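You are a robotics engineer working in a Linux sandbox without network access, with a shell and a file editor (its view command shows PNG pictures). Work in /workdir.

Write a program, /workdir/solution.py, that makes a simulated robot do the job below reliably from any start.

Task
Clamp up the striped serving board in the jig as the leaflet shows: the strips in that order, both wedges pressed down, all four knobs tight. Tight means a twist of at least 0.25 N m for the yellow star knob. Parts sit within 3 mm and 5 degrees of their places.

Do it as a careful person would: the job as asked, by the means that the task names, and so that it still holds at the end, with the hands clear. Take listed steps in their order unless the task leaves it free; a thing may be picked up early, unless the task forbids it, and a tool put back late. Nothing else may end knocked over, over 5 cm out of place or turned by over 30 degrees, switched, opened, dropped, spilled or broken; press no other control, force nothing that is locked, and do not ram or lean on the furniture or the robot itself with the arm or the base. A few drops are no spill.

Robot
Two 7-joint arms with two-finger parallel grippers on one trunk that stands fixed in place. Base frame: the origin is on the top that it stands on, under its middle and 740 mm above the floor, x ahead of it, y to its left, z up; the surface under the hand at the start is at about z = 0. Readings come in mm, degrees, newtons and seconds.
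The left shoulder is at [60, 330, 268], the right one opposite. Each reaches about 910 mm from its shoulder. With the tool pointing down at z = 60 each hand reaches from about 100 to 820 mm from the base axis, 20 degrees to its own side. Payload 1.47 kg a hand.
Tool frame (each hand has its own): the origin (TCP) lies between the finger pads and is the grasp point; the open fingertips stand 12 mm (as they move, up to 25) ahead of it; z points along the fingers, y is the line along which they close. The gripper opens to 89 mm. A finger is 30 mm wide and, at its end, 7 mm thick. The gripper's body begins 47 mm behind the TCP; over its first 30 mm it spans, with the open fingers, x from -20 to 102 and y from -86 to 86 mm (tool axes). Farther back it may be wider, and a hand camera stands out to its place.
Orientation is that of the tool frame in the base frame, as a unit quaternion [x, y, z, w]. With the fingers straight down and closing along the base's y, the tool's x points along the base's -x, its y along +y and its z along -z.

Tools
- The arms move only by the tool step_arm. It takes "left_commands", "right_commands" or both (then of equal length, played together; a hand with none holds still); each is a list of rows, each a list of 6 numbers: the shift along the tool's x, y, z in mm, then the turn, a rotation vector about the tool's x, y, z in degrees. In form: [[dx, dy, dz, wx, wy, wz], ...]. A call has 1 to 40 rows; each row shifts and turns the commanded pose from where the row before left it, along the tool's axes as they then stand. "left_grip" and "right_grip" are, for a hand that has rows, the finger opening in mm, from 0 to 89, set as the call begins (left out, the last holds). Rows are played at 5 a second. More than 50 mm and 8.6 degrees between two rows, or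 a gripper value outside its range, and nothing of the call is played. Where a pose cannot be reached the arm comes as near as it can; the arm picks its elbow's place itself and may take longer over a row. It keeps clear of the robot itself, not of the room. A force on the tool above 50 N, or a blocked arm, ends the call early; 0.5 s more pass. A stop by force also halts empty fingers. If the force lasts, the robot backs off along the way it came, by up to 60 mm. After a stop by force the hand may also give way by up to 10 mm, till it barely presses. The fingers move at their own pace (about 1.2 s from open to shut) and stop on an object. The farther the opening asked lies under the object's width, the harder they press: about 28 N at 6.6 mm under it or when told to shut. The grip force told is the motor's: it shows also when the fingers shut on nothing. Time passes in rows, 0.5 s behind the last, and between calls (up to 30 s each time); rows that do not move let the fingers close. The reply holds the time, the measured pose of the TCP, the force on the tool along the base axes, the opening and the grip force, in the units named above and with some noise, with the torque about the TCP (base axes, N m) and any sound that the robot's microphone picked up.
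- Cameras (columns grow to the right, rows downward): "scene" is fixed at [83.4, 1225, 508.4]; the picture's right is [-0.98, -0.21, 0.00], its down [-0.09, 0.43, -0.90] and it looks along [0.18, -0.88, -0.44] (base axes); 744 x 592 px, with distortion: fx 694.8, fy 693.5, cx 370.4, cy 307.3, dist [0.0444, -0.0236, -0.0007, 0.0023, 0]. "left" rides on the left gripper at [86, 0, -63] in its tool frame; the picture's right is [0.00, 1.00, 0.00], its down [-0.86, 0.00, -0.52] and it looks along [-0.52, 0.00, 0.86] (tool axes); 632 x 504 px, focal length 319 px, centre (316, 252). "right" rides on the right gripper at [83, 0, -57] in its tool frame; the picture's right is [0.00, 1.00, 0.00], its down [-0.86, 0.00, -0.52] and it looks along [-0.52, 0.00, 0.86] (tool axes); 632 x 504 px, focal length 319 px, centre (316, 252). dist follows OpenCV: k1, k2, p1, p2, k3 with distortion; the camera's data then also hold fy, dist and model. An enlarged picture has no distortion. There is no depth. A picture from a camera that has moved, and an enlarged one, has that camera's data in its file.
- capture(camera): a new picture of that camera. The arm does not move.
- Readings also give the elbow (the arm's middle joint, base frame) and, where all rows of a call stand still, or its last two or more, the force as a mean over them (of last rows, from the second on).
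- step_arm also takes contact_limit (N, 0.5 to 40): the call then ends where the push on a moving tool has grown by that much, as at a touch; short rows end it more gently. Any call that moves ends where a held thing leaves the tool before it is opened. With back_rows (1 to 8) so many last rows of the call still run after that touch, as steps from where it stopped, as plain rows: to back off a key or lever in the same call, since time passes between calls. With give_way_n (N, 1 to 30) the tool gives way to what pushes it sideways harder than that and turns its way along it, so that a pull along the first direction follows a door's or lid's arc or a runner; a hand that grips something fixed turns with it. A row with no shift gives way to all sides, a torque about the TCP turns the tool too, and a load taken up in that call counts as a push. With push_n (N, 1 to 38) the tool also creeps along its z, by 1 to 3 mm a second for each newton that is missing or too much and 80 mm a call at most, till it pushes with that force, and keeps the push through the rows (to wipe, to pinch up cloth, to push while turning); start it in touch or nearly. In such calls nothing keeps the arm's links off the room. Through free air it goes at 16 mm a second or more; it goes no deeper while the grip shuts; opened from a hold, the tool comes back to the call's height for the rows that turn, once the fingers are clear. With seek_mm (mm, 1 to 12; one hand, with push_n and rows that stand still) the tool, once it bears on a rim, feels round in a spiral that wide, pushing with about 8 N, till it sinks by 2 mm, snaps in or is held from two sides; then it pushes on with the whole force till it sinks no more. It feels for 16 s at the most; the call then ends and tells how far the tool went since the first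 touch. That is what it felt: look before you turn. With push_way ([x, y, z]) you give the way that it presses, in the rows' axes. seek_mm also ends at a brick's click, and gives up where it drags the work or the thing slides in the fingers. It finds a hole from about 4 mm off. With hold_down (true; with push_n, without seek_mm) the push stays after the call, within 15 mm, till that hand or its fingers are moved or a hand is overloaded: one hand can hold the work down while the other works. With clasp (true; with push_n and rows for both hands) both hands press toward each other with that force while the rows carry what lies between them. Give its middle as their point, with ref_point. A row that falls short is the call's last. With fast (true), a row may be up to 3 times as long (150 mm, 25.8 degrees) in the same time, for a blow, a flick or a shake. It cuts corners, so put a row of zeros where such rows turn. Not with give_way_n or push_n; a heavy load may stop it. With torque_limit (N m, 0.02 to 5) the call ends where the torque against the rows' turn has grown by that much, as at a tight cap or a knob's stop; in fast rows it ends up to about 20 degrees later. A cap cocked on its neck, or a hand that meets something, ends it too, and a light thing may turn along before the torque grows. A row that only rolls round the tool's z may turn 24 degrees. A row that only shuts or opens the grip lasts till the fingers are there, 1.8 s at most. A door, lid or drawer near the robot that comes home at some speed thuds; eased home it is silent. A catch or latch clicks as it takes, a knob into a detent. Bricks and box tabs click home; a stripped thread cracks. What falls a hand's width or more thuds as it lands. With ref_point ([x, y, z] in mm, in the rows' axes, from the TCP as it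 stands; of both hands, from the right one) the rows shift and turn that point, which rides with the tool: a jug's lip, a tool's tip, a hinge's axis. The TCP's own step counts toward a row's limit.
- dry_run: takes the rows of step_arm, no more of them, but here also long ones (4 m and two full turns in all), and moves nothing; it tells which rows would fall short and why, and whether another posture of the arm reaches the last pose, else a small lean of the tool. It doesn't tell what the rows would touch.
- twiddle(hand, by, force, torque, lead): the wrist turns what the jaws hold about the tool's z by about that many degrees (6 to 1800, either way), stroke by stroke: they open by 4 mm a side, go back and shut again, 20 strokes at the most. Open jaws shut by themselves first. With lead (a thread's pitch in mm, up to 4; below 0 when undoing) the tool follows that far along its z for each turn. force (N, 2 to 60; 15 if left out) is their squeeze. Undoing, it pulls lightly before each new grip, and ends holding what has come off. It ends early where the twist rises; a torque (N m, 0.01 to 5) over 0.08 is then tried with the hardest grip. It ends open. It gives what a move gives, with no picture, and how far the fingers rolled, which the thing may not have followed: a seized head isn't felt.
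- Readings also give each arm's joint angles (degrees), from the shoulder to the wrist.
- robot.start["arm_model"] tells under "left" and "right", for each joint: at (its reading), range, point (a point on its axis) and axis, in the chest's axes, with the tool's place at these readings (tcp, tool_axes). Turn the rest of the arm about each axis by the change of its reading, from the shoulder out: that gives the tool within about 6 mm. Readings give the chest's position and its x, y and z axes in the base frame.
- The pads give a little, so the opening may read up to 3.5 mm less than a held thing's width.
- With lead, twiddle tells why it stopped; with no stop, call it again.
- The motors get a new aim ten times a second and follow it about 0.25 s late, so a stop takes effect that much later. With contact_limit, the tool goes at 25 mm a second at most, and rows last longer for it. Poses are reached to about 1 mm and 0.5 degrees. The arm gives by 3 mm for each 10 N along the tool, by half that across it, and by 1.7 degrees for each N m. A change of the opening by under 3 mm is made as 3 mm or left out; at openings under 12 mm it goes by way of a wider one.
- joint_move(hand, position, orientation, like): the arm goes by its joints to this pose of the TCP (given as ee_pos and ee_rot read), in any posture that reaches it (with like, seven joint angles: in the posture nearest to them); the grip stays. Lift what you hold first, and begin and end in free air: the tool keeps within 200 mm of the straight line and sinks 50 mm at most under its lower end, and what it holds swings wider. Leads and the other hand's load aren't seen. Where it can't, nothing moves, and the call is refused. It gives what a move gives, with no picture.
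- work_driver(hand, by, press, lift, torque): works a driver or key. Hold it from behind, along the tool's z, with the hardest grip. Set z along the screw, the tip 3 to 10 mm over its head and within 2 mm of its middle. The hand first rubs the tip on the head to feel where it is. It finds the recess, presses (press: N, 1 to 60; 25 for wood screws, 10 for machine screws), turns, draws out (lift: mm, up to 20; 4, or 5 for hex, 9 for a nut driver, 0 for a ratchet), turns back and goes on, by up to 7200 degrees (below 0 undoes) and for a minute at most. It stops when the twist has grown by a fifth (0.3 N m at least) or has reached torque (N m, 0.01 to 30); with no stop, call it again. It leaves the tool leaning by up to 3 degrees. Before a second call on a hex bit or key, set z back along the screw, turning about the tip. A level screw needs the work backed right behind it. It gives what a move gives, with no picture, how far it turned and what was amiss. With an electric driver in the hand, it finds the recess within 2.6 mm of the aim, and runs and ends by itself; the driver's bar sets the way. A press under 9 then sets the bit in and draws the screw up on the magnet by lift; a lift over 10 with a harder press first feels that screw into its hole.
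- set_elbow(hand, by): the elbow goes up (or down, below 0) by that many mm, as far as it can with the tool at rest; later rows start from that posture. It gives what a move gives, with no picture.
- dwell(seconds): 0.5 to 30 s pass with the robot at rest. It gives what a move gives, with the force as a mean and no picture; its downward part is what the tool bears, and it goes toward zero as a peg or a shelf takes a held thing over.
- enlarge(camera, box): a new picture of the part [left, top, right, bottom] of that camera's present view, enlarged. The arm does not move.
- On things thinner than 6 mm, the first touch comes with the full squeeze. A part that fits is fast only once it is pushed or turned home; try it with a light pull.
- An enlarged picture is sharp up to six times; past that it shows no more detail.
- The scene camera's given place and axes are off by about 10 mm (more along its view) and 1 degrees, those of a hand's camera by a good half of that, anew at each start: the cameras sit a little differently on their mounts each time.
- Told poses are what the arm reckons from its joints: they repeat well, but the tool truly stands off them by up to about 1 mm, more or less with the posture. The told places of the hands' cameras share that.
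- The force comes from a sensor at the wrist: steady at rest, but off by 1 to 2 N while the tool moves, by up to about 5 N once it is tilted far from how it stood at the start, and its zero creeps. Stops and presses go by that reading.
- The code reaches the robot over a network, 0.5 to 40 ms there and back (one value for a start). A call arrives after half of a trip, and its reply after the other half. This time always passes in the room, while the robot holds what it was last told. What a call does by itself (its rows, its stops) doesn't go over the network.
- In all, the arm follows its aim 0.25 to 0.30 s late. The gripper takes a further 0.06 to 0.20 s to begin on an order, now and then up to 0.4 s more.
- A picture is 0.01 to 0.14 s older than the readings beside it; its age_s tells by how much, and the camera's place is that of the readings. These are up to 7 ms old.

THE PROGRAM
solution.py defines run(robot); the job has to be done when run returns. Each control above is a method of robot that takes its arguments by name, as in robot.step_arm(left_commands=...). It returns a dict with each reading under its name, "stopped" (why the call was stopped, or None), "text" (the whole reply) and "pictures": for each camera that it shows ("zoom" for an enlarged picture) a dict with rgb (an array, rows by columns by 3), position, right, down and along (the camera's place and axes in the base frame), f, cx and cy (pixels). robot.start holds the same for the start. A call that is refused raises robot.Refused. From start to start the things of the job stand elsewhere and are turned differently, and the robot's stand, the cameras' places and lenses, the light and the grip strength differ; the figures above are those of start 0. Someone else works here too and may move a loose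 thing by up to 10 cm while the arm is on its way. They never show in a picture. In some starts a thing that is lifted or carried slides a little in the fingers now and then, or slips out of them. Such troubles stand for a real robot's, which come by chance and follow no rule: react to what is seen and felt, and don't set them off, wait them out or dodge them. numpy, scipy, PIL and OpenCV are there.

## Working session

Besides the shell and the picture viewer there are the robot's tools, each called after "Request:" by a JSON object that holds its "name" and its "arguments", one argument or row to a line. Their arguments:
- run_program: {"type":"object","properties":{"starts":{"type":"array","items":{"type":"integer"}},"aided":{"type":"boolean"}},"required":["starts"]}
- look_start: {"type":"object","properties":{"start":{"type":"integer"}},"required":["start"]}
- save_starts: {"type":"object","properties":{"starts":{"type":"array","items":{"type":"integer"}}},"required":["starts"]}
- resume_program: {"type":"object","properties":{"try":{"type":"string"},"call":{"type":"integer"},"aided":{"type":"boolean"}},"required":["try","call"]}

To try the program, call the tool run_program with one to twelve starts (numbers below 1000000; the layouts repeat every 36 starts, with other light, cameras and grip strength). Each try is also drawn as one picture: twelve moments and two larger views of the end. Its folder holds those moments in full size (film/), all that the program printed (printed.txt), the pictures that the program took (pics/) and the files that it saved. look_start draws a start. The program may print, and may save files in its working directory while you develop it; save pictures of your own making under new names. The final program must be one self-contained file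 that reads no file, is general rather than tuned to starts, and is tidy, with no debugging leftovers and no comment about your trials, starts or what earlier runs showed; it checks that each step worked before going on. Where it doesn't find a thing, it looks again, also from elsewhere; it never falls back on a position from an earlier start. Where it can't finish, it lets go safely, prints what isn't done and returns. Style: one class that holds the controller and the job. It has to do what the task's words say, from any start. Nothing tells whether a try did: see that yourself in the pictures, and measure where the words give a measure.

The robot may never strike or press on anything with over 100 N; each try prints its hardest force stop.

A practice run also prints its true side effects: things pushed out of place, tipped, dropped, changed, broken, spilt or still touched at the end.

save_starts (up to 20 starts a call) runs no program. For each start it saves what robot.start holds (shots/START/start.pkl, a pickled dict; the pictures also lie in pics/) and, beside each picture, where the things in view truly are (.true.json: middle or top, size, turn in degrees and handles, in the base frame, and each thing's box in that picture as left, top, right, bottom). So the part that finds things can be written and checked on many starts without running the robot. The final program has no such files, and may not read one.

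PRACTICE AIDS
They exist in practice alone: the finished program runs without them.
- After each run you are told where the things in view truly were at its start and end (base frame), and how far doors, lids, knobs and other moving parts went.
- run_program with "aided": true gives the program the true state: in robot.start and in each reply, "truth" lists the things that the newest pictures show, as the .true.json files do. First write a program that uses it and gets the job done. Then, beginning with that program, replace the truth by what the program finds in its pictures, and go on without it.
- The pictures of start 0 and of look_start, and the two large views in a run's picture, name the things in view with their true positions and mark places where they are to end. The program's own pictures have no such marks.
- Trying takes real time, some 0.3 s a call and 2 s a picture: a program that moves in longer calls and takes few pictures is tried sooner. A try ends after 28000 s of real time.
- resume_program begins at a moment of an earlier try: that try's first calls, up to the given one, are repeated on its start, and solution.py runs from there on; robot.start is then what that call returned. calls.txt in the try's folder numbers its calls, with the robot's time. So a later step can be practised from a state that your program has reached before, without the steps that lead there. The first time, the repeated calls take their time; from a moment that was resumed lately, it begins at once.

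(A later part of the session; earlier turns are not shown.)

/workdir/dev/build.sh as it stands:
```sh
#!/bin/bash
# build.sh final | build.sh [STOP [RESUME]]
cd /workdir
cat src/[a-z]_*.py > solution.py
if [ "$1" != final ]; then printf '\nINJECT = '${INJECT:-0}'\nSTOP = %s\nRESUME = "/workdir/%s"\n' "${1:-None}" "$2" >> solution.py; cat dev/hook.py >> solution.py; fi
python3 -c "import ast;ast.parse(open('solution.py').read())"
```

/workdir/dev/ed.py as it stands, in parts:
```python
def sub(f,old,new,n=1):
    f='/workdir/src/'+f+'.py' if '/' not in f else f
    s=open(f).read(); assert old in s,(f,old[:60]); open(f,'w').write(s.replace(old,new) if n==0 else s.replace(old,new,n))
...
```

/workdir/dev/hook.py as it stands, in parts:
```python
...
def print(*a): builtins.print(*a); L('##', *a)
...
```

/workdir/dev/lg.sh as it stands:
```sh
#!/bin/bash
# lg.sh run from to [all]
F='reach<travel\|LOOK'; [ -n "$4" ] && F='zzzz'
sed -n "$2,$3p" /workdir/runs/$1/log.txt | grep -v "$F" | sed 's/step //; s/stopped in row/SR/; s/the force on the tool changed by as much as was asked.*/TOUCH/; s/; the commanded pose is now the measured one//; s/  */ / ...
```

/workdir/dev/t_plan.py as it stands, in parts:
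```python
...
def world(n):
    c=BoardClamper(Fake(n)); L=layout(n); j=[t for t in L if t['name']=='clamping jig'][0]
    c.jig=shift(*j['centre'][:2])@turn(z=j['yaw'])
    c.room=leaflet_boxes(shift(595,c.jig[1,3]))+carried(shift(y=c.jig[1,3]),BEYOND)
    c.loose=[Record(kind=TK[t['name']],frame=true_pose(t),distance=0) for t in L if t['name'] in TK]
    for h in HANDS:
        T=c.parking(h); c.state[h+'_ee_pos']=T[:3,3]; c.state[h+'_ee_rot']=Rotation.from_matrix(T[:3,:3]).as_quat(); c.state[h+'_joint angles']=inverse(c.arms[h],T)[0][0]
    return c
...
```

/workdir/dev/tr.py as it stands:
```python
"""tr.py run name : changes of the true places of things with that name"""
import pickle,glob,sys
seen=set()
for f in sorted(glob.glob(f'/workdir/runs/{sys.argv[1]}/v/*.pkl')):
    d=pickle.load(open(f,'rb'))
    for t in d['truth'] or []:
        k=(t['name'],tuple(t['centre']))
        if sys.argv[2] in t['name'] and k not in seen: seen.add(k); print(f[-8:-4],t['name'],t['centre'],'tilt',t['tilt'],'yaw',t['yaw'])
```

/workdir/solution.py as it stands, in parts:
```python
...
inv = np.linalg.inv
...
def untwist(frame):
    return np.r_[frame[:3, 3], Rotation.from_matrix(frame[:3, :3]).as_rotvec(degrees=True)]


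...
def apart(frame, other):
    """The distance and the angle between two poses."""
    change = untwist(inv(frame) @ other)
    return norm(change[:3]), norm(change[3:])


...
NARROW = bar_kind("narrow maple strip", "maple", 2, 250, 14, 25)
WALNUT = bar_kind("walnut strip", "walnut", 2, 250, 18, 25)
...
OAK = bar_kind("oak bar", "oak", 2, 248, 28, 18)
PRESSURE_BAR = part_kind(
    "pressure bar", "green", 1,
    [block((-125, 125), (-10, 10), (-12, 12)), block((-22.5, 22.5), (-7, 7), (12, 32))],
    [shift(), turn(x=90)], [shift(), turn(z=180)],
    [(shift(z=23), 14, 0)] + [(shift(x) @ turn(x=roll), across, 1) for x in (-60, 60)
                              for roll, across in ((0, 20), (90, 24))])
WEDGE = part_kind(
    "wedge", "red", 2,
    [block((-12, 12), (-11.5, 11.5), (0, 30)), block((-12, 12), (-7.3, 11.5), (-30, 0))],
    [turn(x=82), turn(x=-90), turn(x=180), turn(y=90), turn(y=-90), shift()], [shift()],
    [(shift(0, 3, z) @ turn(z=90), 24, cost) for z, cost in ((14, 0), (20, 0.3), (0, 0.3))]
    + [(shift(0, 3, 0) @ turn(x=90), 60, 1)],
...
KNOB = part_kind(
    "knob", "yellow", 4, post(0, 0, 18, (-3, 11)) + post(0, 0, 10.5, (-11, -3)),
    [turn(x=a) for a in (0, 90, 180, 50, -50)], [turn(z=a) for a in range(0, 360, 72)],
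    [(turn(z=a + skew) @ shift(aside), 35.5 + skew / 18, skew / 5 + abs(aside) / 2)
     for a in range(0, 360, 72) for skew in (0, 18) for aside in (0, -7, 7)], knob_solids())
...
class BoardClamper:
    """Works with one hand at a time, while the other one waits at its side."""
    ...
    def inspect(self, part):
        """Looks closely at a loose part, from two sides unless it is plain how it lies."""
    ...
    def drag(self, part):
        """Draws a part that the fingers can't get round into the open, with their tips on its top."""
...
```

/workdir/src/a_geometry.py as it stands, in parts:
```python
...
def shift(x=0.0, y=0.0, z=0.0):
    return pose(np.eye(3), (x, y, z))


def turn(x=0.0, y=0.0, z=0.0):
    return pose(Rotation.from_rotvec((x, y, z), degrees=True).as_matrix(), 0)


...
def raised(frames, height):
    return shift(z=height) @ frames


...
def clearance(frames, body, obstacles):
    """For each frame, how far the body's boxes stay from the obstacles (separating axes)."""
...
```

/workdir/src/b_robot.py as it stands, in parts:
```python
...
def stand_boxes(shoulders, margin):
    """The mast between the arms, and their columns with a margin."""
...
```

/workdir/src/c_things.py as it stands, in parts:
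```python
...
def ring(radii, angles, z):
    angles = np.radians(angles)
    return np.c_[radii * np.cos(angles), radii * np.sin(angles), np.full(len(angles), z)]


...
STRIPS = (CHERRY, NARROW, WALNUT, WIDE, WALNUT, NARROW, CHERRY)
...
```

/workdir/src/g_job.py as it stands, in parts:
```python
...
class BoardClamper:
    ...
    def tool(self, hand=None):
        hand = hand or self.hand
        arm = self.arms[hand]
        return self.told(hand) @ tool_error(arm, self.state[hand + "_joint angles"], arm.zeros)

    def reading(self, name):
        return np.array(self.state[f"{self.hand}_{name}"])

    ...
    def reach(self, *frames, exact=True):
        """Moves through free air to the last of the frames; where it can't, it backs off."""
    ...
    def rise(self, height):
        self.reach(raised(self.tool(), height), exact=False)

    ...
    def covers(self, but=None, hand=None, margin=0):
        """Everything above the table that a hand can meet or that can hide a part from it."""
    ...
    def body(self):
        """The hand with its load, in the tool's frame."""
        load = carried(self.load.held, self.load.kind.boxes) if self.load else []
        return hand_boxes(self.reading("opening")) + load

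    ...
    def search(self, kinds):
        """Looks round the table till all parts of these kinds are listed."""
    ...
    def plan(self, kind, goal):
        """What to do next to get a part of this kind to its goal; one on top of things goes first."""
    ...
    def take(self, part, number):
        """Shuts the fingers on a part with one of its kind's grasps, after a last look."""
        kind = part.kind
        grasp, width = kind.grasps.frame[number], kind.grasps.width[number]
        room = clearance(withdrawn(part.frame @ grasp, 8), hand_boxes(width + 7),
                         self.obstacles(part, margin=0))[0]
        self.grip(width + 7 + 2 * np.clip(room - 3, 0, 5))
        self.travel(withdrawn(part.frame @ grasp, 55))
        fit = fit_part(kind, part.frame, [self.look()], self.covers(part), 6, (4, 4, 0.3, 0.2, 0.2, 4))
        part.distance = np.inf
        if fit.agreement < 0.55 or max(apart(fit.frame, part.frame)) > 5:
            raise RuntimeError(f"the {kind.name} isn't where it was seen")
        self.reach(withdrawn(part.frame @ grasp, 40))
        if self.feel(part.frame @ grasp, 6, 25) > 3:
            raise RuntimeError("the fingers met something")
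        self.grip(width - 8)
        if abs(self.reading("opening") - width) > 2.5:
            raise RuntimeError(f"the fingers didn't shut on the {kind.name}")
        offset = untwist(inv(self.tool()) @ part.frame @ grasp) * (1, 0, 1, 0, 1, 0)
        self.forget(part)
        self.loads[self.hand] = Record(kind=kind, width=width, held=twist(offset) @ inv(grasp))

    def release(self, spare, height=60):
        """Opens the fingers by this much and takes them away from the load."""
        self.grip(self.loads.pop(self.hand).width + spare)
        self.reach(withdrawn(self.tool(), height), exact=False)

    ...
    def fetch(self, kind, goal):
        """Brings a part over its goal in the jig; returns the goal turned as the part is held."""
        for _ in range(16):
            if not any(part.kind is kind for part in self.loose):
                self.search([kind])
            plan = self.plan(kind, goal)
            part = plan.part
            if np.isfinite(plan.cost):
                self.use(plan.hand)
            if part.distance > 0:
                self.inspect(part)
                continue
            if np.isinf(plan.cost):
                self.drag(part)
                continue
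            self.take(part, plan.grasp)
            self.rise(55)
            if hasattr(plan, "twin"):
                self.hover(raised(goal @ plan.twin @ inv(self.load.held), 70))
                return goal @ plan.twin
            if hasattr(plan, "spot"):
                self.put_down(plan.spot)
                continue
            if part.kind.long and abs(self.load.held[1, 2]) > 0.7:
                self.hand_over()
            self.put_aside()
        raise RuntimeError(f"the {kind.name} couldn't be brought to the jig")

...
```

View /tmp/a.jpg

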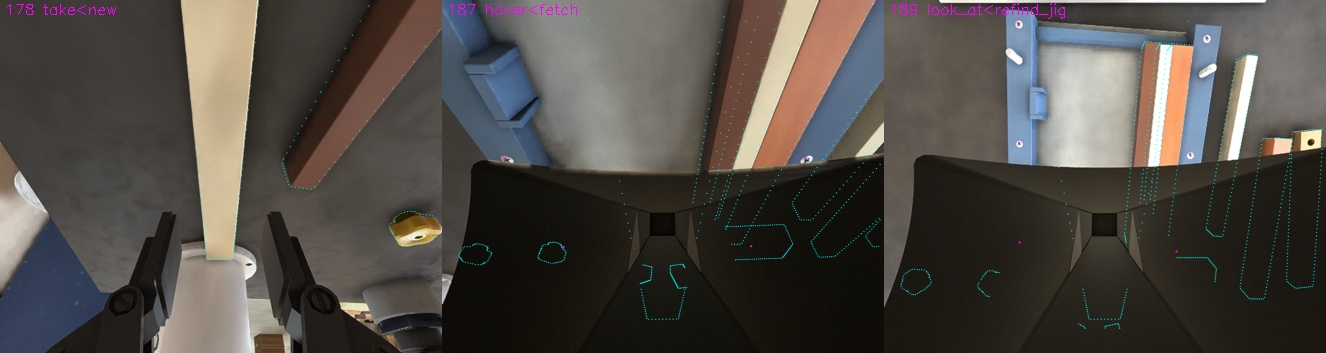

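```bash
cd /workdir; grep -n "====" runs/024_start13/log.txt | head -8; n=$(grep -n "Laying strip 4" runs/024_start13/log.txt | head -1 | cut -d: -f1); W=200 dev/lg.sh 024_start13 $n $((n+62)) all; python3 dev/tr.py 024_start13 wide 2>&1 | head -30
```

```text
1:==== Finding the jig and the parts () call 0
78:==== Laying strip 1 (0,) call 73
119:==== Laying strip 2 (1,) call 101
160:==== Laying strip 3 (2,) call 129
214:==== Laying strip 4 (3,) call 167
277:==== Laying strip 5 (4,) call 213
318:==== Laying strip 6 (5,) call 241
366:==== Laying strip 7 (6,) call 276
==== Laying strip 4 (3,) call 167
 plan ('wide maple strip',array([249.9,346.4,12.5]),'left',2.4,'direct',array([ 4.9,0. ,18.1,178.5,0. ,-23.5]))
168 312/354 r join swing<travel<use<fetch 0 p [402.6,-483.7,326.9] F [-0.6,-0.6,-0.2] T0.02 o 88.8 q [-20 -29 0 132 -7 66 22] 
169 315/356 r join swing<travel<use<fetch 0 p [192.5,-690.2,418.7] F [0.1,-0.4,0.2] T0.00 o 88.8 q [-69 -20 1 107 -3 87 10] 
170 317/358 r join swing<travel<use<fetch 0 p [-95.8,-666.4,499.5] F [0.4,-0.2,0.0] T0.00 o 88.8 q [-110 -11 -3 83 0 108 0] 
171 320/361 l join swing<travel<look_at<inspect 0 p [154.0,643.5,424.5] F [0.4,0.3,-0.1] T0.00 o 88.8 q [-65 -21 -3 104 -5 101 47] 
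172 321/362 l join swing<travel<look_at<inspect 0 p [289.7,476.8,339.1] F [0.3,0.1,-0.1] T-0.01 o 88.8 q [-25 -31 0 126 -8 95 93] 
173 324/364 l join swing<travel<look_at<inspect 0 p [270.0,310.3,247.6] F [0.3,0.4,0.0] T-0.01 o 88.8 q [ 20 -41 0 147 -12 89 142] 
174 325/365 l reach<travel<look_at<inspect 3 p [269.3,310.9,186.4] F [0.4,0.2,0.2] T-0.01 o 88.8 q [ 19 -39 0 156 -13 78 144] 
175 LOOK look_at inspect
 inspect waln(375,283,13) STND(209,-275,15) knob(189,-83,11) knob(194,25,11) knob(198,146,11) knob(395,222,11) narr(405,-334,12) wedg(77,-94,7) cher(299,-399,13) oak (312,-461,9) wedg(73,-175,7) oak (
 plan ('wide maple strip',array([250.2,346.3,12.4]),'left',1.8,'direct',array([ 4.9,0. ,18.1,178.5,0. ,-23.5]))
176 328/370 l grip<take<fetch<lay_strip 1 {'left_grip': 45.0} p [269.3,310.9,186.5] F [0.4,0.2,0.0] T-0.01 o 44.8 q [ 19 -39 0 156 -13 78 144] 
177 331/372 l join swing<travel<take<fetch 0 p [255.6,346.9,86.1] F [0.4,-0.1,-0.1] T-0.01 o 44.8 q [ -5 -29 0 168 1 56 2] 
178 LOOK take new
 fit take wide maple strip 0.76 0.99 [-0.4 0.2 0. -0. -0. 0.1]
179 332/374 l reach<take<fetch<lay_strip 2 p [255.2,347.9,70.7] F [0.3,0.1,0.1] T-0.01 o 44.8 q [ -5 -26 0 168 0 52 3] 
180 334/375 l feel<take<fetch<lay_strip 4 {'contact': 6} p [255.1,348.1,55.5] F [0.0,0.0,-0.2] T-0.02 o 44.8 q [ -5 -23 0 169 1 47 2] 
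181 337/378 l feel<take<fetch<lay_strip 14 {'contact': 6} p [255.6,346.2,31.5] F [0.1,0.3,-0.3] T0.00 o 44.8 q [ -5 -16 0 170 1 40 2] 
 feel 0.7
182 339/381 l grip<take<fetch<lay_strip 1 {'left_grip': 20.0} p [255.6,346.2,31.5] F [0.1,0.3,-0.3] T0.01 o 28.1 q [ -5 -16 0 170 1 40 2] 
 take [ 0.2 -0. 19.5 -178.5 -0. 23.2]
183 340/383 l reach<rise<fetch<lay_strip 3 p [256.6,346.2,88.0] F [0.4,-0.3,-3.0] T0.02 o 28.1 q [ -5 -29 0 167 1 56 3] 
184 343/387 l reach<travel<hover<fetch 10 p [256.9,346.5,416.7] F [0.2,0.0,-1.4] T-0.01 o 28.1 q [ -5 -36 0 115 0 116 4] 
185 345/390 l join swing<travel<hover<fetch 0 p [450.0,143.9,338.6] F [0.2,0.3,-1.2] T-0.01 o 28.1 q [17 2 5 94 5 96 23] 
186 347/393 l join swing<travel<hover<fetch 0 p [416.5,-161.0,130.4] F [0.5,0.4,0.0] T0.00 o 28.1 q [48 40 2 74 9 75 43] 
187 LOOK hover fetch
 track_jig (False,array([ 0.,0.,-0.]))
188 349/398 l join swing<travel<look_at<refind_jig 0 p [372.5,-155.9,241.6] F [-0.1,0.2,-1.8] T0.00 o 28.1 q [ 62 13 0 101 -21 58 73] 
189 LOOK look_at refind_jig
 track_jig (True,array([ 1.5,0.5,-0.1]))
190 351/401 l join swing<travel<hover<fetch 0 p [416.0,-161.8,129.7] F [0.7,0.4,0.4] T-0.03 o 28.1 q [48 40 2 73 9 75 43] 
191 352/403 l reach<lower<insert<lay_strip 3 p [415.4,-162.1,80.1] F [1.1,0.3,1.8] T-0.02 o 28.1 q [48 44 2 76 9 69 42] 
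192 355/409 l feel<lower<insert<lay_strip 14 {'contact': 5} p [415.7,-161.8,62.7] F [1.1,0.0,1.2] T0.01 o 28.1 q [48 45 2 77 9 67 42] SR 12 (left hand): TOUCH
 feel 7.3
193 356/411 l reach<rise<insert<lay_strip 2 p [416.0,-161.9,76.5] F [0.2,-0.1,-1.2] T-0.03 o 28.1 q [48 44 2 77 9 68 42] 
194 358/413 l reach<lower<insert<lay_strip 2 p [413.1,-162.0,76.3] F [0.2,0.0,-1.2] T-0.02 o 28.1 q [48 43 2 78 9 68 42] 
195 360/417 l feel<lower<insert<lay_strip 12 {'contact': 5} p [413.9,-161.6,66.9] F [2.9,-0.1,-0.6] T-0.02 o 28.1 q [48 44 2 77 9 68 42] SR 9 (left hand): TOUCH
 feel 11.5
196 361/418 l reach<rise<insert<lay_strip 2 p [412.3,-161.8,76.4] F [0.3,0.1,-1.4] T-0.01 o 28.1 q [48 44 2 77 9 69 42] 
197 362/420 l reach<lower<insert<lay_strip 2 p [418.8,-161.8,76.3] F [0.6,0.3,-1.5] T-0.01 o 28.1 q [48 44 2 76 9 69 42] 
198 364/423 l feel<lower<insert<lay_strip 12 {'contact': 5} p [418.2,-162.1,64.7] F [-0.7,0.4,-1.0] T0.04 o 28.1 q [48 45 2 77 9 68 42] SR 9 (left hand): TOUCH
 feel 9.3
199 365/425 l reach<rise<insert<lay_strip 2 p [419.1,-162.4,75.9] F [0.4,-0.1,-1.1] T-0.02 o 28.1 q [48 44 2 76 9 69 42] 
200 366/427 l reach<lower<insert<lay_strip 2 p [415.6,-162.2,76.6] F [0.4,0.4,-1.5] T0.00 o 28.1 q [48 44 2 77 9 68 42] 
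201 369/431 l feel<lower<insert<lay_strip 12 {'contact': 5} p [415.9,-162.8,62.7] F [-0.4,0.5,1.1] T0.02 o 28.1 q [48 45 2 77 9 67 42] SR 11 (left hand): TOUCH
 feel 7.3
202 370/432 l grip<release<lay_strip 1 {'left_grip': 33.0} p [415.3,-161.8,62.5] F [0.4,0.3,-0.1] T-0.01 o 33.3 q [48 45 2 77 9 68 42] 
203 371/433 l reach<release<lay_strip 3 p [415.4,-161.9,122.6] F [0.2,0.0,0.0] T-0.03 o 33.3 q [48 41 3 74 9 75 43] 
204 372/435 l grip<go_to_any<lay_strip 1 {'left_grip': 0.0} p [415.4,-161.9,122.5] F [0.3,0.1,0.0] T-0.02 o 0.0 q [48 41 3 74 9 75 43] 
205 374/436 l join swing<travel<go_to_any<lay_strip 0 p [412.9,-130.6,111.5] F [0.1,0.0,0.0] T0.00 o 0.0 q [53 27 -1 99 0 52 48] 
206 376/438 l feel<lay_strip 7 {'contact': 5} p [413.5,-130.3,86.0] F [0.4,0.0,-0.3] T-0.01 o 0.0 q [ 53 30 0 100 0 49 48] 
207 379/441 l feel<lay_strip 16 {'contact': 5} p [413.1,-130.7,56.1] F [0.3,0.2,-0.3] T-0.01 o 0.0 q [ 52 33 0 100 0 46 48] 
 feel -0.3
208 383/446 l feel<lay_strip 14 {'contact': 7} p [412.2,-152.6,56.2] F [0.2,1.3,-0.1] T-0.01 o 0.0 q [54 36 0 95 0 48 50] SR 14 (left hand): TOUCH
 feel 3.9
209 384/448 l reach<lay_strip 2 p [412.6,-147.1,56.6] F [0.1,0.0,0.1] T-0.01 o 0.0 q [54 35 0 97 0 47 49] 
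210 385/449 l reach<rise<lay_strip 3 p [412.2,-147.1,116.3] F [0.2,0.2,-0.2] T-0.02 o 0.0 q [53 30 0 94 0 55 49] 
211 386/450 l join swing<travel<look_at<check 0 p [368.7,-178.9,224.9] F [0.2,0.2,-0.2] T-0.01 o 0.0 q [ 65 17 0 98 -21 57 75] 
212 388/452 l grip<look_at<check<lay_strip 1 {'left_grip': 89.0} p [368.4,-179.1,224.6] F [0.4,0.2,-0.6] T0.01 o 88.8 q [ 65 18 0 98 -21 57 75] 
213 LOOK look_at check
 track_jig (True,array([-0.3,-0.2,0. ]))
 fit check wide maple strip 0.96 1.00 [ 0.5 0.1 0. 0. -0. 0. ]
0014 wide maple strip [251.0, 347.0, 13.0] tilt 0 yaw 9.0
0187 wide maple strip [410.0, -161.0, 108.0] tilt 34 yaw -4.0
0189 wide maple strip [380.0, -156.0, 220.0] tilt 69 yaw -1.0
0213 wide maple strip [410.0, -180.0, 41.0] tilt 0 yaw -4.0
0493 wide maple strip [413.0, -184.0, 41.0] tilt 0 yaw -4.0
0593 wide maple strip [412.0, -184.0, 41.0] tilt 0 yaw -4.0
```

```bash
cd /workdir; cat dev/t_plan.py | head -60; python3 - <<'E'
import cv2
a=cv2.imread('runs/024_start13/v/0175.png'); b=cv2.imread('runs/024_start13/v/0178.png')
import numpy as np
cv2.imwrite('/tmp/a.jpg', np.hstack([a,b]))
E
```

```text
"""offline: plan every layout from its true places"""
exec(open('/workdir/dev/off.py').read())
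class Fake:
    Refused=ValueError
    def __init__(s,n): s.start=pickle.load(open(f'/workdir/shots/{n}/start.pkl','rb'))
def world(n):
    c=BoardClamper(Fake(n)); L=layout(n); j=[t for t in L if t['name']=='clamping jig'][0]
    c.jig=shift(*j['centre'][:2])@turn(z=j['yaw'])
    c.room=leaflet_boxes(shift(595,c.jig[1,3]))+carried(shift(y=c.jig[1,3]),BEYOND)
    c.loose=[Record(kind=TK[t['name']],frame=true_pose(t),distance=0) for t in L if t['name'] in TK]
    for h in HANDS:
        T=c.parking(h); c.state[h+'_ee_pos']=T[:3,3]; c.state[h+'_ee_rot']=Rotation.from_matrix(T[:3,:3]).as_quat(); c.state[h+'_joint angles']=inverse(c.arms[h],T)[0][0]
    return c
def goals():
    G=[];b=FENCE
    for k in STRIPS: b-=k.size[1]; g=shift(0,b+k.size[1]/2,40.5); G.append((k,shift(y=-18)@g,g))
    g=shift(0,b-10,40); G.append((PRESSURE_BAR,shift(y=-6)@g,g))
    G+=[(WEDGE,shift(x,-79.5,62),shift(x,-78.5,58)) for x in GUIDES]
    G+=[(OAK,)+(shift(x,0,62)@turn(z=90),)*2 for x in(-96,96)]
    G+=[(KNOB,shift(*s,90),shift(*s,82)) for s in STUDS]
    return G
if __name__=='__main__':
  for n in list(map(int,sys.argv[1:])) or range(36):
    c=world(n); out=[]; t0=time.time()
    for k,g,end in goals():
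        if not any(p.kind is k for p in c.loose): out.append('-')
        else:
            try:
                p=c.plan(k,g); c.hand=p.hand; c.forget(p.part)
                T=p.part.frame@k.grasps.frame[p.grasp]; tilt=np.degrees(np.arccos(-min(1,T[2,2]) if T[2,2]>-1 else 1))
                out.append('%s%s%.0f'%(p.hand[0],'' if hasattr(p,'twin') else 'RELAY' if hasattr(p,'spot') else 'ASIDE',p.cost)+('/%.0f'%tilt if tilt>1 else ''))
            except RuntimeError: out.append('FAIL%s%s'%(k.name,[p.frame[:2,3].tolist() for p in c.loose if p.kind is k]))
        c.placed.append(Record(kind=k,frame=c.jig@end))
    print(n,' '.join(out),'%.0fs'%(time.time()-t0),flush=True)
```

View /tmp/a.jpg

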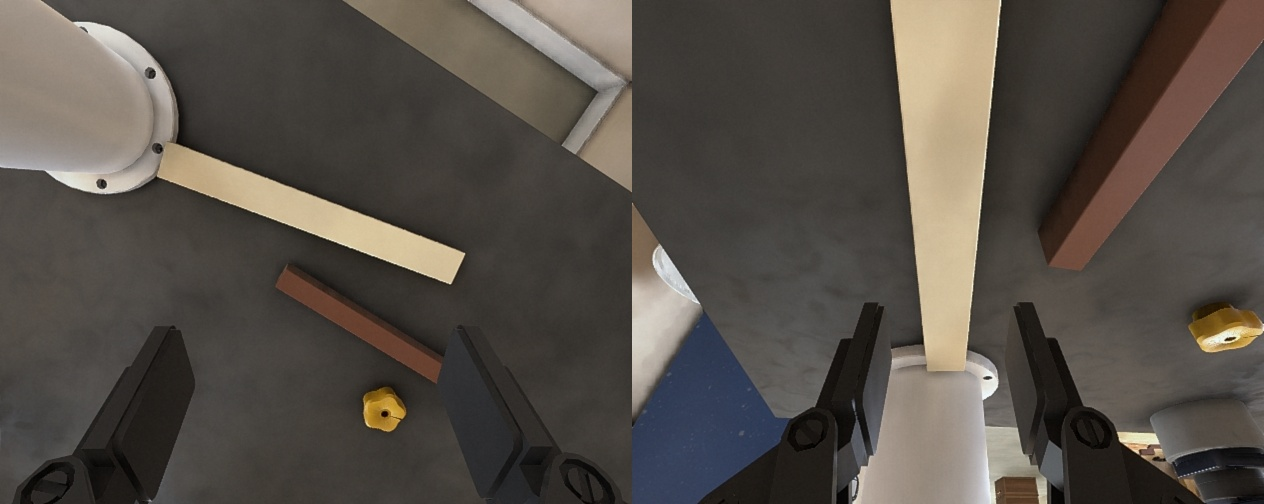

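```bash
cd /workdir; cat > /tmp/t1.py <<'E'
import sys; sys.argv=sys.argv[:1]
src=open('/workdir/dev/t_plan.py').read().split("if __name__")[0]; exec(src)
for n in range(36):
    c=world(n); sb=stand_boxes([a.point[0] for a in c.arms.values()],0); out=[]
    for p in c.loose:
        r=clearance([raised(p.frame,h) for h in (15,30,55,80)],p.kind.boxes,sb).min()
        if r<16: out.append('%s(%.0f,%.0f) %.0f'%(p.kind.name[:6],*p.frame[:2,3],r))
    print(n,out)
E
python3 /tmp/t1.py; cat dev/ed.py
```

```text
0 []
1 []
2 []
3 []
4 []
5 []
6 ['walnut(123,134) 12', 'knob(53,-248) 6']
7 []
8 []
9 []
10 []
11 ['walnut(207,438) 3']
12 []
13 ['wide m(251,347) 3']
14 []
15 []
16 []
17 []
18 []
19 ['wedge(146,-263) 13']
20 []
21 []
22 []
23 []
24 []
25 ['knob(84,0) 15']
26 []
27 []
28 []
29 []
30 []
31 []
32 []
33 []
34 []
35 []
def sub(f,old,new,n=1):
    f='/workdir/src/'+f+'.py' if '/' not in f else f
    s=open(f).read(); assert old in s,(f,old[:60]); open(f,'w').write(s.replace(old,new) if n==0 else s.replace(old,new,n))
def between(f,a,b,new):
    f='/workdir/src/'+f+'.py' if '/' not in f else f
    s=open(f).read(); i=s.index(a); j=s.index(b,i); open(f,'w').write(s[:i]+new+s[j:])
```

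```bash
cd /workdir; python3 - <<'E'
import glob,re,collections
d=collections.defaultdict(list)
for f in sorted(glob.glob('runs/02[2-7]*/log.txt')):
    kind=None
    for l in open(f):
        m=re.search(r'fit take (\w+( maple)?)',l)
        if m: kind=m.group(1)
        m=re.search(r"grip<take.*_grip': ([\d.]+)}.* o ([\d.]+)",l)
        if m and float(m.group(1))<float(m.group(2))-2: d[kind,float(m.group(1))+8].append(float(m.group(2)))
for k,v in d.items(): print(k,sorted(collections.Counter(v).items()))
E
```

```text
('cherry', 24.0) [(23.9, 2), (24.0, 27), (24.1, 4)]
('narrow maple', 14.0) [(13.9, 6), (14.0, 16), (14.1, 11)]
('walnut', 18.0) [(17.9, 6), (18.0, 20), (18.1, 8)]
('wide maple', 28.0) [(27.9, 1), (28.0, 5), (28.1, 9), (28.2, 2)]
('pressure', 14.0) [(13.9, 3), (14.0, 8), (14.1, 5)]
('wedge', 24.0) [(23.9, 2), (24.0, 33), (24.1, 4)]
('oak', 28.0) [(27.9, 2), (28.0, 9), (28.1, 14), (28.2, 4), (28.4, 1)]
('knob', 35.5) [(35.5, 31), (35.6, 32), (35.7, 5), (36.0, 2), (36.4, 1), (36.5, 1), (36.7, 1), (36.8, 1), (37.2, 1)]
('wedge', 60.0) [(60.2, 2), (60.8, 1)]
('walnut', 25.0) [(24.7, 1)]
```

```bash
cd /workdir; cat > /tmp/e.py <<'E'
exec(open('dev/ed.py').read())
sub('g_job','''        if abs(self.reading("opening") - width) > 2.5:
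            raise RuntimeError(f"the fingers didn't shut on the {kind.name}")
        offset =''','''        felt = self.reading("opening") + 0.15
        if kind in STRIPS and abs(kind.size[1:].sum() - width - felt) < min(abs(width - felt), 1):
            part.frame, part.distance = part.frame @ turn(x=90), 0
            raise RuntimeError(f"the {kind.name} lies on another face than it seemed to")
        if abs(width - felt) > 2.5:
            raise RuntimeError(f"the fingers didn't shut on the {kind.name}")
        offset =''')
sub('g_job','''    def release(self, spare, height=60):''','''    def lift(self):
        """Takes the load up, and a little aside first if it lies close by the robot's stand."""
        frames = np.array([shift(*way) @ self.tool() for way in ring(15, range(0, 360, 45), 8)])
        frames = [raised(self.tool(), 8), *frames[clearance(frames, self.body(), self.covers()) > 3]]
        stand = stand_boxes([arm.point[0] for arm in self.arms.values()], 0)
        best = frames[np.minimum(clearance(raised(frames, 30), self.body(), stand), 12).argmax()]
        self.reach(best, raised(best, 47), exact=False)

    def release(self, spare, height=60):''')
sub('g_job','''            self.take(part, plan.grasp)
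            self.rise(55)
''','''            self.take(part, plan.grasp)
            self.lift()
''')
E
python3 /tmp/e.py; cat /tmp/probe.py | head -40; sed -n 1,40p dev/off.py
```

```text
import re
def run(robot):
    c=BoardClamper(robot)
    for c.hand in HANDS: c.rise(max(380 - c.tool()[2, 3], 1))
    for c.hand in HANDS[::-1]: c.travel(c.parking(c.hand))
    for hand in HANDS:
        c.use(hand); o=c.arms[hand].point[0]; c.grip(0)
        for d in (-120,-90,-60,-30,0,30,60,90,120):
            F=shift(o[0],o[1])@turn(z=d)
            try: c.travel(F@shift(240,0,330)@downward(0,-30))
            except RuntimeError as e: print(hand,d,e); continue
            out=[]
            for z in (20,30,45,70,100,115,130):
                a=F@shift(240,0,z)@downward(0,-30); b=F@shift(50,0,z)@downward(0,-30)
                rows=rows_along([c.tool(),a],400,90)+rows_along([a,b],10.01,90)
                t=robot.dry_run(**{hand+'_commands':rows})['text']
                m=re.findall(r"row (\d+): ([^;]*); short by ([\d.]+)",t)
                out.append('%d:%s'%(z,'%.0f%s'%(240-10*(int(m[0][0])-len(rows)+19)+float(m[0][2]),'' if 'body' in m[0][1] else '*') if m else '-'))
            print(hand,d,*out)
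"""offline helpers: exec the source pieces, load saved views"""
import glob,pickle,sys,time,numpy as np
np.set_printoptions(suppress=True,precision=2,linewidth=170)
SRC=''.join(open(f).read() for f in sorted(glob.glob('/workdir/src/[a-z]_*.py')))
exec(compile(SRC,'solution_src','exec'),globals())
TK={'cherry strip':CHERRY,'narrow maple strip':NARROW,'walnut strip':WALNUT,'wide maple strip':WIDE,'oak clamping bar':OAK,'pressure bar':PRESSURE_BAR,'wedge':WEDGE,'yellow star knob':KNOB,'wedge stand':STAND}
def true_pose(t):
    k=TK[t['name']]; c=np.array(t['centre']); a=t['yaw']
    if k is OAK: a+=90
    if k is PRESSURE_BAR: c=c-[0,0,10]
    T=shift(*c)@turn(z=a)@turn(x=t['tilt'] if k is WEDGE else 0)
    if k in (CHERRY,NARROW,WALNUT,WIDE) and T[2,3]==13: T[2,3]=12.5
    return T
def truth_of(V):
    th={}
    for v in V:
        for t in v['truth'] or []: th[(t['name'],tuple(t['centre']))]=t
    return list(th.values())
STARTS=(4,6,11,13,15,16,24,27,32,34)
def load(s): return pickle.load(open(f'/workdir/runs/008_start{s}/views.pkl','rb'))
def calibrated(s):
    """views with mounts fitted on all of a start's pictures"""
    C=pickle.load(open('/workdir/dev/mounts.pkl','rb')); V=load(s); out=[]; jig=None
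    for h in HANDS:
        vs=[make_view(v['pic'],v['tool'],C[s,h],v['opening']) for v in V if v['hand']==h]
        jig,m,n=fit_screws(vs,C[s,h,'jig'],C[s,h],6)
        for w,v in zip(vs,[v for v in V if v['hand']==h]): w.tag=v['tag']; w.hand=h
        out+=vs
    return out,jig,truth_of(V)
import json
def layout(s):
    th={}
    for f in glob.glob(f'/workdir/shots/{s%36}/**/*.true.json',recursive=True):
        j=json.load(open(f)); j=j if isinstance(j,list) else j.get('things',j)
        for t in j: th[(t['name'],tuple(t['centre']))]=t
    return list(th.values())
def draw(v,fits,scale=2,covers=[]):
    im=cv2.resize(v.rgb[...,::-1],None,fx=scale,fy=scale,interpolation=cv2.INTER_CUBIC)
    for k,T in fits:
        p,n,_=silhouette(k,T,v,box_planes(own_hand(v)+covers))
```

```bash
cd /workdir; dev/build.sh; cat >> solution.py <<'E'

def _probe(self, kind):
    part = next(p for p in self.loose if p.kind is kind)
    self.inspect(part)
    part = min((p for p in self.loose if p.kind is kind), key=lambda p: p.distance)
    f0 = part.frame
    self.drag(part)
    f1 = part.frame
    self.inspect(part)
    got = min((p for p in self.loose if p.kind is kind), key=lambda p: apart(p.frame, f1)[0])
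    print(kind.name, 'asked', untwist(inv(f0) @ f1)[:3], 'got', untwist(inv(f0) @ got.frame), untwist(got.frame)[2:])
def steps(self):
    return [("survey", self.survey)] + [("drag", lambda k: _probe(self, k), k) for k in (WALNUT, NARROW, WEDGE, KNOB, OAK, PRESSURE_BAR)]
BoardClamper.steps = steps
E
```

```text
(no output)
```

Request:
{"name": "run_program", "arguments": {
  "starts": [0,1],
  "aided": true
}}

```text
start 0: the program ran to its end; ended at 335 s after 181 calls; force stops 0; side effects: none; picture: runs/028_start0/film.png
truly, at the start (base frame, mm): clamping jig middle [387.0, 200.0, 40.0], turned -90.0 degrees; cherry strip middle [368.0, 503.0, 13.0], turned 4.0 degrees; narrow maple strip middle [416.0, 10.0, 13.0], turned -1.0 degrees; walnut strip middle [483.0, 406.0, 13.0], turned 0.0 degrees; wide maple strip middle [432.0, 579.0, 13.0], turned -9.0 degrees; walnut strip middle [274.0, 700.0, 13.0], turned -20.0 degrees; narrow maple strip middle [357.0, 449.0, 13.0], turned 0.0 degrees; cherry strip middle [412.0, -58.0, 13.0], turned -2.0 degrees; pressure bar middle [389.0, -115.0, 22.0], turned 5.0 degrees; wedge middle [163.0, 21.0, 7.0], turned 20.0 degrees; oak clamping bar middle [347.0, -175.0, 9.0], turned 89.0 degrees; wedge middle [104.0, -1.0, 7.0], turned -24.0 degrees; oak clamping bar middle [449.0, -289.0, 9.0], turned -112.0 degrees; yellow star knob middle [140.0, 117.0, 11.0], turned 166.0 degrees; yellow star knob middle [212.0, 339.0, 11.0], turned -106.0 degrees; yellow star knob middle [215.0, -39.0, 11.0], turned 39.0 degrees
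truly, at the end (base frame, mm): clamping jig middle [387.0, 200.0, 40.0], turned -90.0 degrees; cherry strip middle [368.0, 503.0, 13.0], turned 4.0 degrees; narrow maple strip middle [416.0, 10.0, 13.0], turned -1.0 degrees; walnut strip middle [483.0, 406.0, 13.0], turned 0.0 degrees; wide maple strip middle [432.0, 579.0, 13.0], turned -9.0 degrees; walnut strip middle [248.0, 710.0, 13.0], turned -19.0 degrees; narrow maple strip middle [385.0, 449.0, 13.0], turned 0.0 degrees; cherry strip middle [412.0, -58.0, 13.0], turned -2.0 degrees; pressure bar middle [336.0, -115.0, 22.0], turned 6.0 degrees; wedge middle [163.0, 21.0, 7.0], turned 20.0 degrees; oak clamping bar middle [347.0, -175.0, 9.0], turned 89.0 degrees; wedge middle [108.0, -21.0, 7.0], turned -24.0 degrees; oak clamping bar middle [423.0, -279.0, 9.0], turned -112.0 degrees; yellow star knob middle [113.0, 126.0, 11.0], turned 166.0 degrees; yellow star knob middle [212.0, 339.0, 11.0], turned -106.0 degrees; yellow star knob middle [87.0, 217.0, 11.0], turned -177.0 degrees
walnut strip asked [30. -0.  0.] got [28.5 -0.5 -0.  -0.   0.   1. ] [ 12.4  -0.   -0.1 161.1]
narrow maple strip asked [-30.   -0.1  -0. ] got [-27.6  -0.3   0.    0.1   0.   -0.2] [ 12.5  -0.    0.1 179.6]
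wedge asked [16.9 -3.4 24.5] got [11.3 -2.1 16.9 -0.  -0.   0.1] [  7.3  80.7 -17.4 -20. ]
knob asked [29.8 -3.1  0. ] got [28.6 -1.9 -0.  -0.   0.  72.8] [  11.3    0.    -0.  -121.3]
oak bar asked [30.   0.8  0. ] got [27.1  0.5 -0.1  0.   0.   0.1] [  8.9  -0.    0.  158.5]
pressure bar asked [-54.8   5.1   0.2] got [-52.8   4.9   0.    0.   -0.    0.6] [10.9 -0.2 -0.2  5.9]

start 1: the program ran to its end; ended at 300 s after 171 calls; force stops 0; side effects: none; picture: runs/028_start1/film.png
truly, at the start (base frame, mm): clamping jig middle [427.0, 17.0, 40.0], turned -176.0 degrees; cherry strip middle [375.0, 348.0, 13.0], turned -2.0 degrees; narrow maple strip middle [370.0, -163.0, 13.0], turned -7.0 degrees; walnut strip middle [456.0, 228.0, 13.0], turned 12.0 degrees; wide maple strip middle [335.0, 425.0, 13.0], turned -5.0 degrees; walnut strip middle [416.0, 493.0, 13.0], turned -3.0 degrees; narrow maple strip middle [433.0, 293.0, 13.0], turned -1.0 degrees; cherry strip middle [353.0, -442.0, 13.0], turned 173.0 degrees; pressure bar middle [326.0, -237.0, 22.0], turned 1.0 degrees; wedge middle [163.0, 46.0, 7.0], turned -48.0 degrees; oak clamping bar middle [359.0, -314.0, 9.0], turned -95.0 degrees; wedge middle [143.0, -201.0, 7.0], turned 47.0 degrees; oak clamping bar middle [365.0, -373.0, 9.0], turned -88.0 degrees; yellow star knob middle [217.0, 180.0, 11.0], turned 178.0 degrees; yellow star knob middle [232.0, 251.0, 11.0], turned -20.0 degrees; yellow star knob middle [209.0, 119.0, 11.0], turned 108.0 degrees
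truly, at the end (base frame, mm): clamping jig middle [427.0, 17.0, 40.0], turned -176.0 degrees; cherry strip middle [375.0, 348.0, 13.0], turned -2.0 degrees; narrow maple strip middle [370.0, -163.0, 13.0], turned -7.0 degrees; walnut strip middle [430.0, 218.0, 13.0], turned 12.0 degrees; wide maple strip middle [335.0, 425.0, 13.0], turned -5.0 degrees; walnut strip middle [416.0, 493.0, 13.0], turned -3.0 degrees; narrow maple strip middle [462.0, 291.0, 13.0], turned -1.0 degrees; cherry strip middle [353.0, -442.0, 13.0], turned 173.0 degrees; pressure bar middle [355.0, -238.0, 22.0], turned 2.0 degrees; oak clamping bar middle [332.0, -304.0, 9.0], turned -95.0 degrees; wedge middle [143.0, -201.0, 7.0], turned 47.0 degrees; oak clamping bar middle [365.0, -373.0, 9.0], turned -88.0 degrees; yellow star knob middle [217.0, 180.0, 11.0], turned 178.0 degrees; yellow star knob middle [232.0, 251.0, 11.0], turned -20.0 degrees; yellow star knob middle [157.0, 137.0, 11.0], turned 108.0 degrees; yellow star knob middle [38.0, -108.0, 11.0], turned 36.0 degrees
walnut strip asked [-29.7  -4.3   0. ] got [-26.9  -4.3  -0.    0.   -0.    0.1] [12.3  0.  -0.  11.9]
narrow maple strip asked [-30.   -0.4  -0. ] got [-29.9   0.9   0.1   0.1  -0.    0. ] [ 12.5  -0.    0.1 179.2]
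wedge asked [-29.7  -0.6   4.3] got [-20.5  -0.8   5.5  -0.   -0.1  -0.1] [  7.1  76.7 -34.4 -39.8]
knob asked [ 51.6 -18.9  -0. ] got [ 51.9 -18.6   0.1   0.    0.    0.5] [  11.4    0.     0.  -179.3]
oak bar asked [28.9 -7.9  0. ] got [27.1 -7.3 -0.1  0.   0.  -0. ] [  8.8  -0.    0.1 175.2]
pressure bar asked [30.  -0.7 -0.1] got [28.6 -1.2 -0.3 -0.  -0.   0.2] [10.7  0.2 -0.1  1.6]
```

```bash
cd /workdir; dev/build.sh
```

```text
(no output)
```

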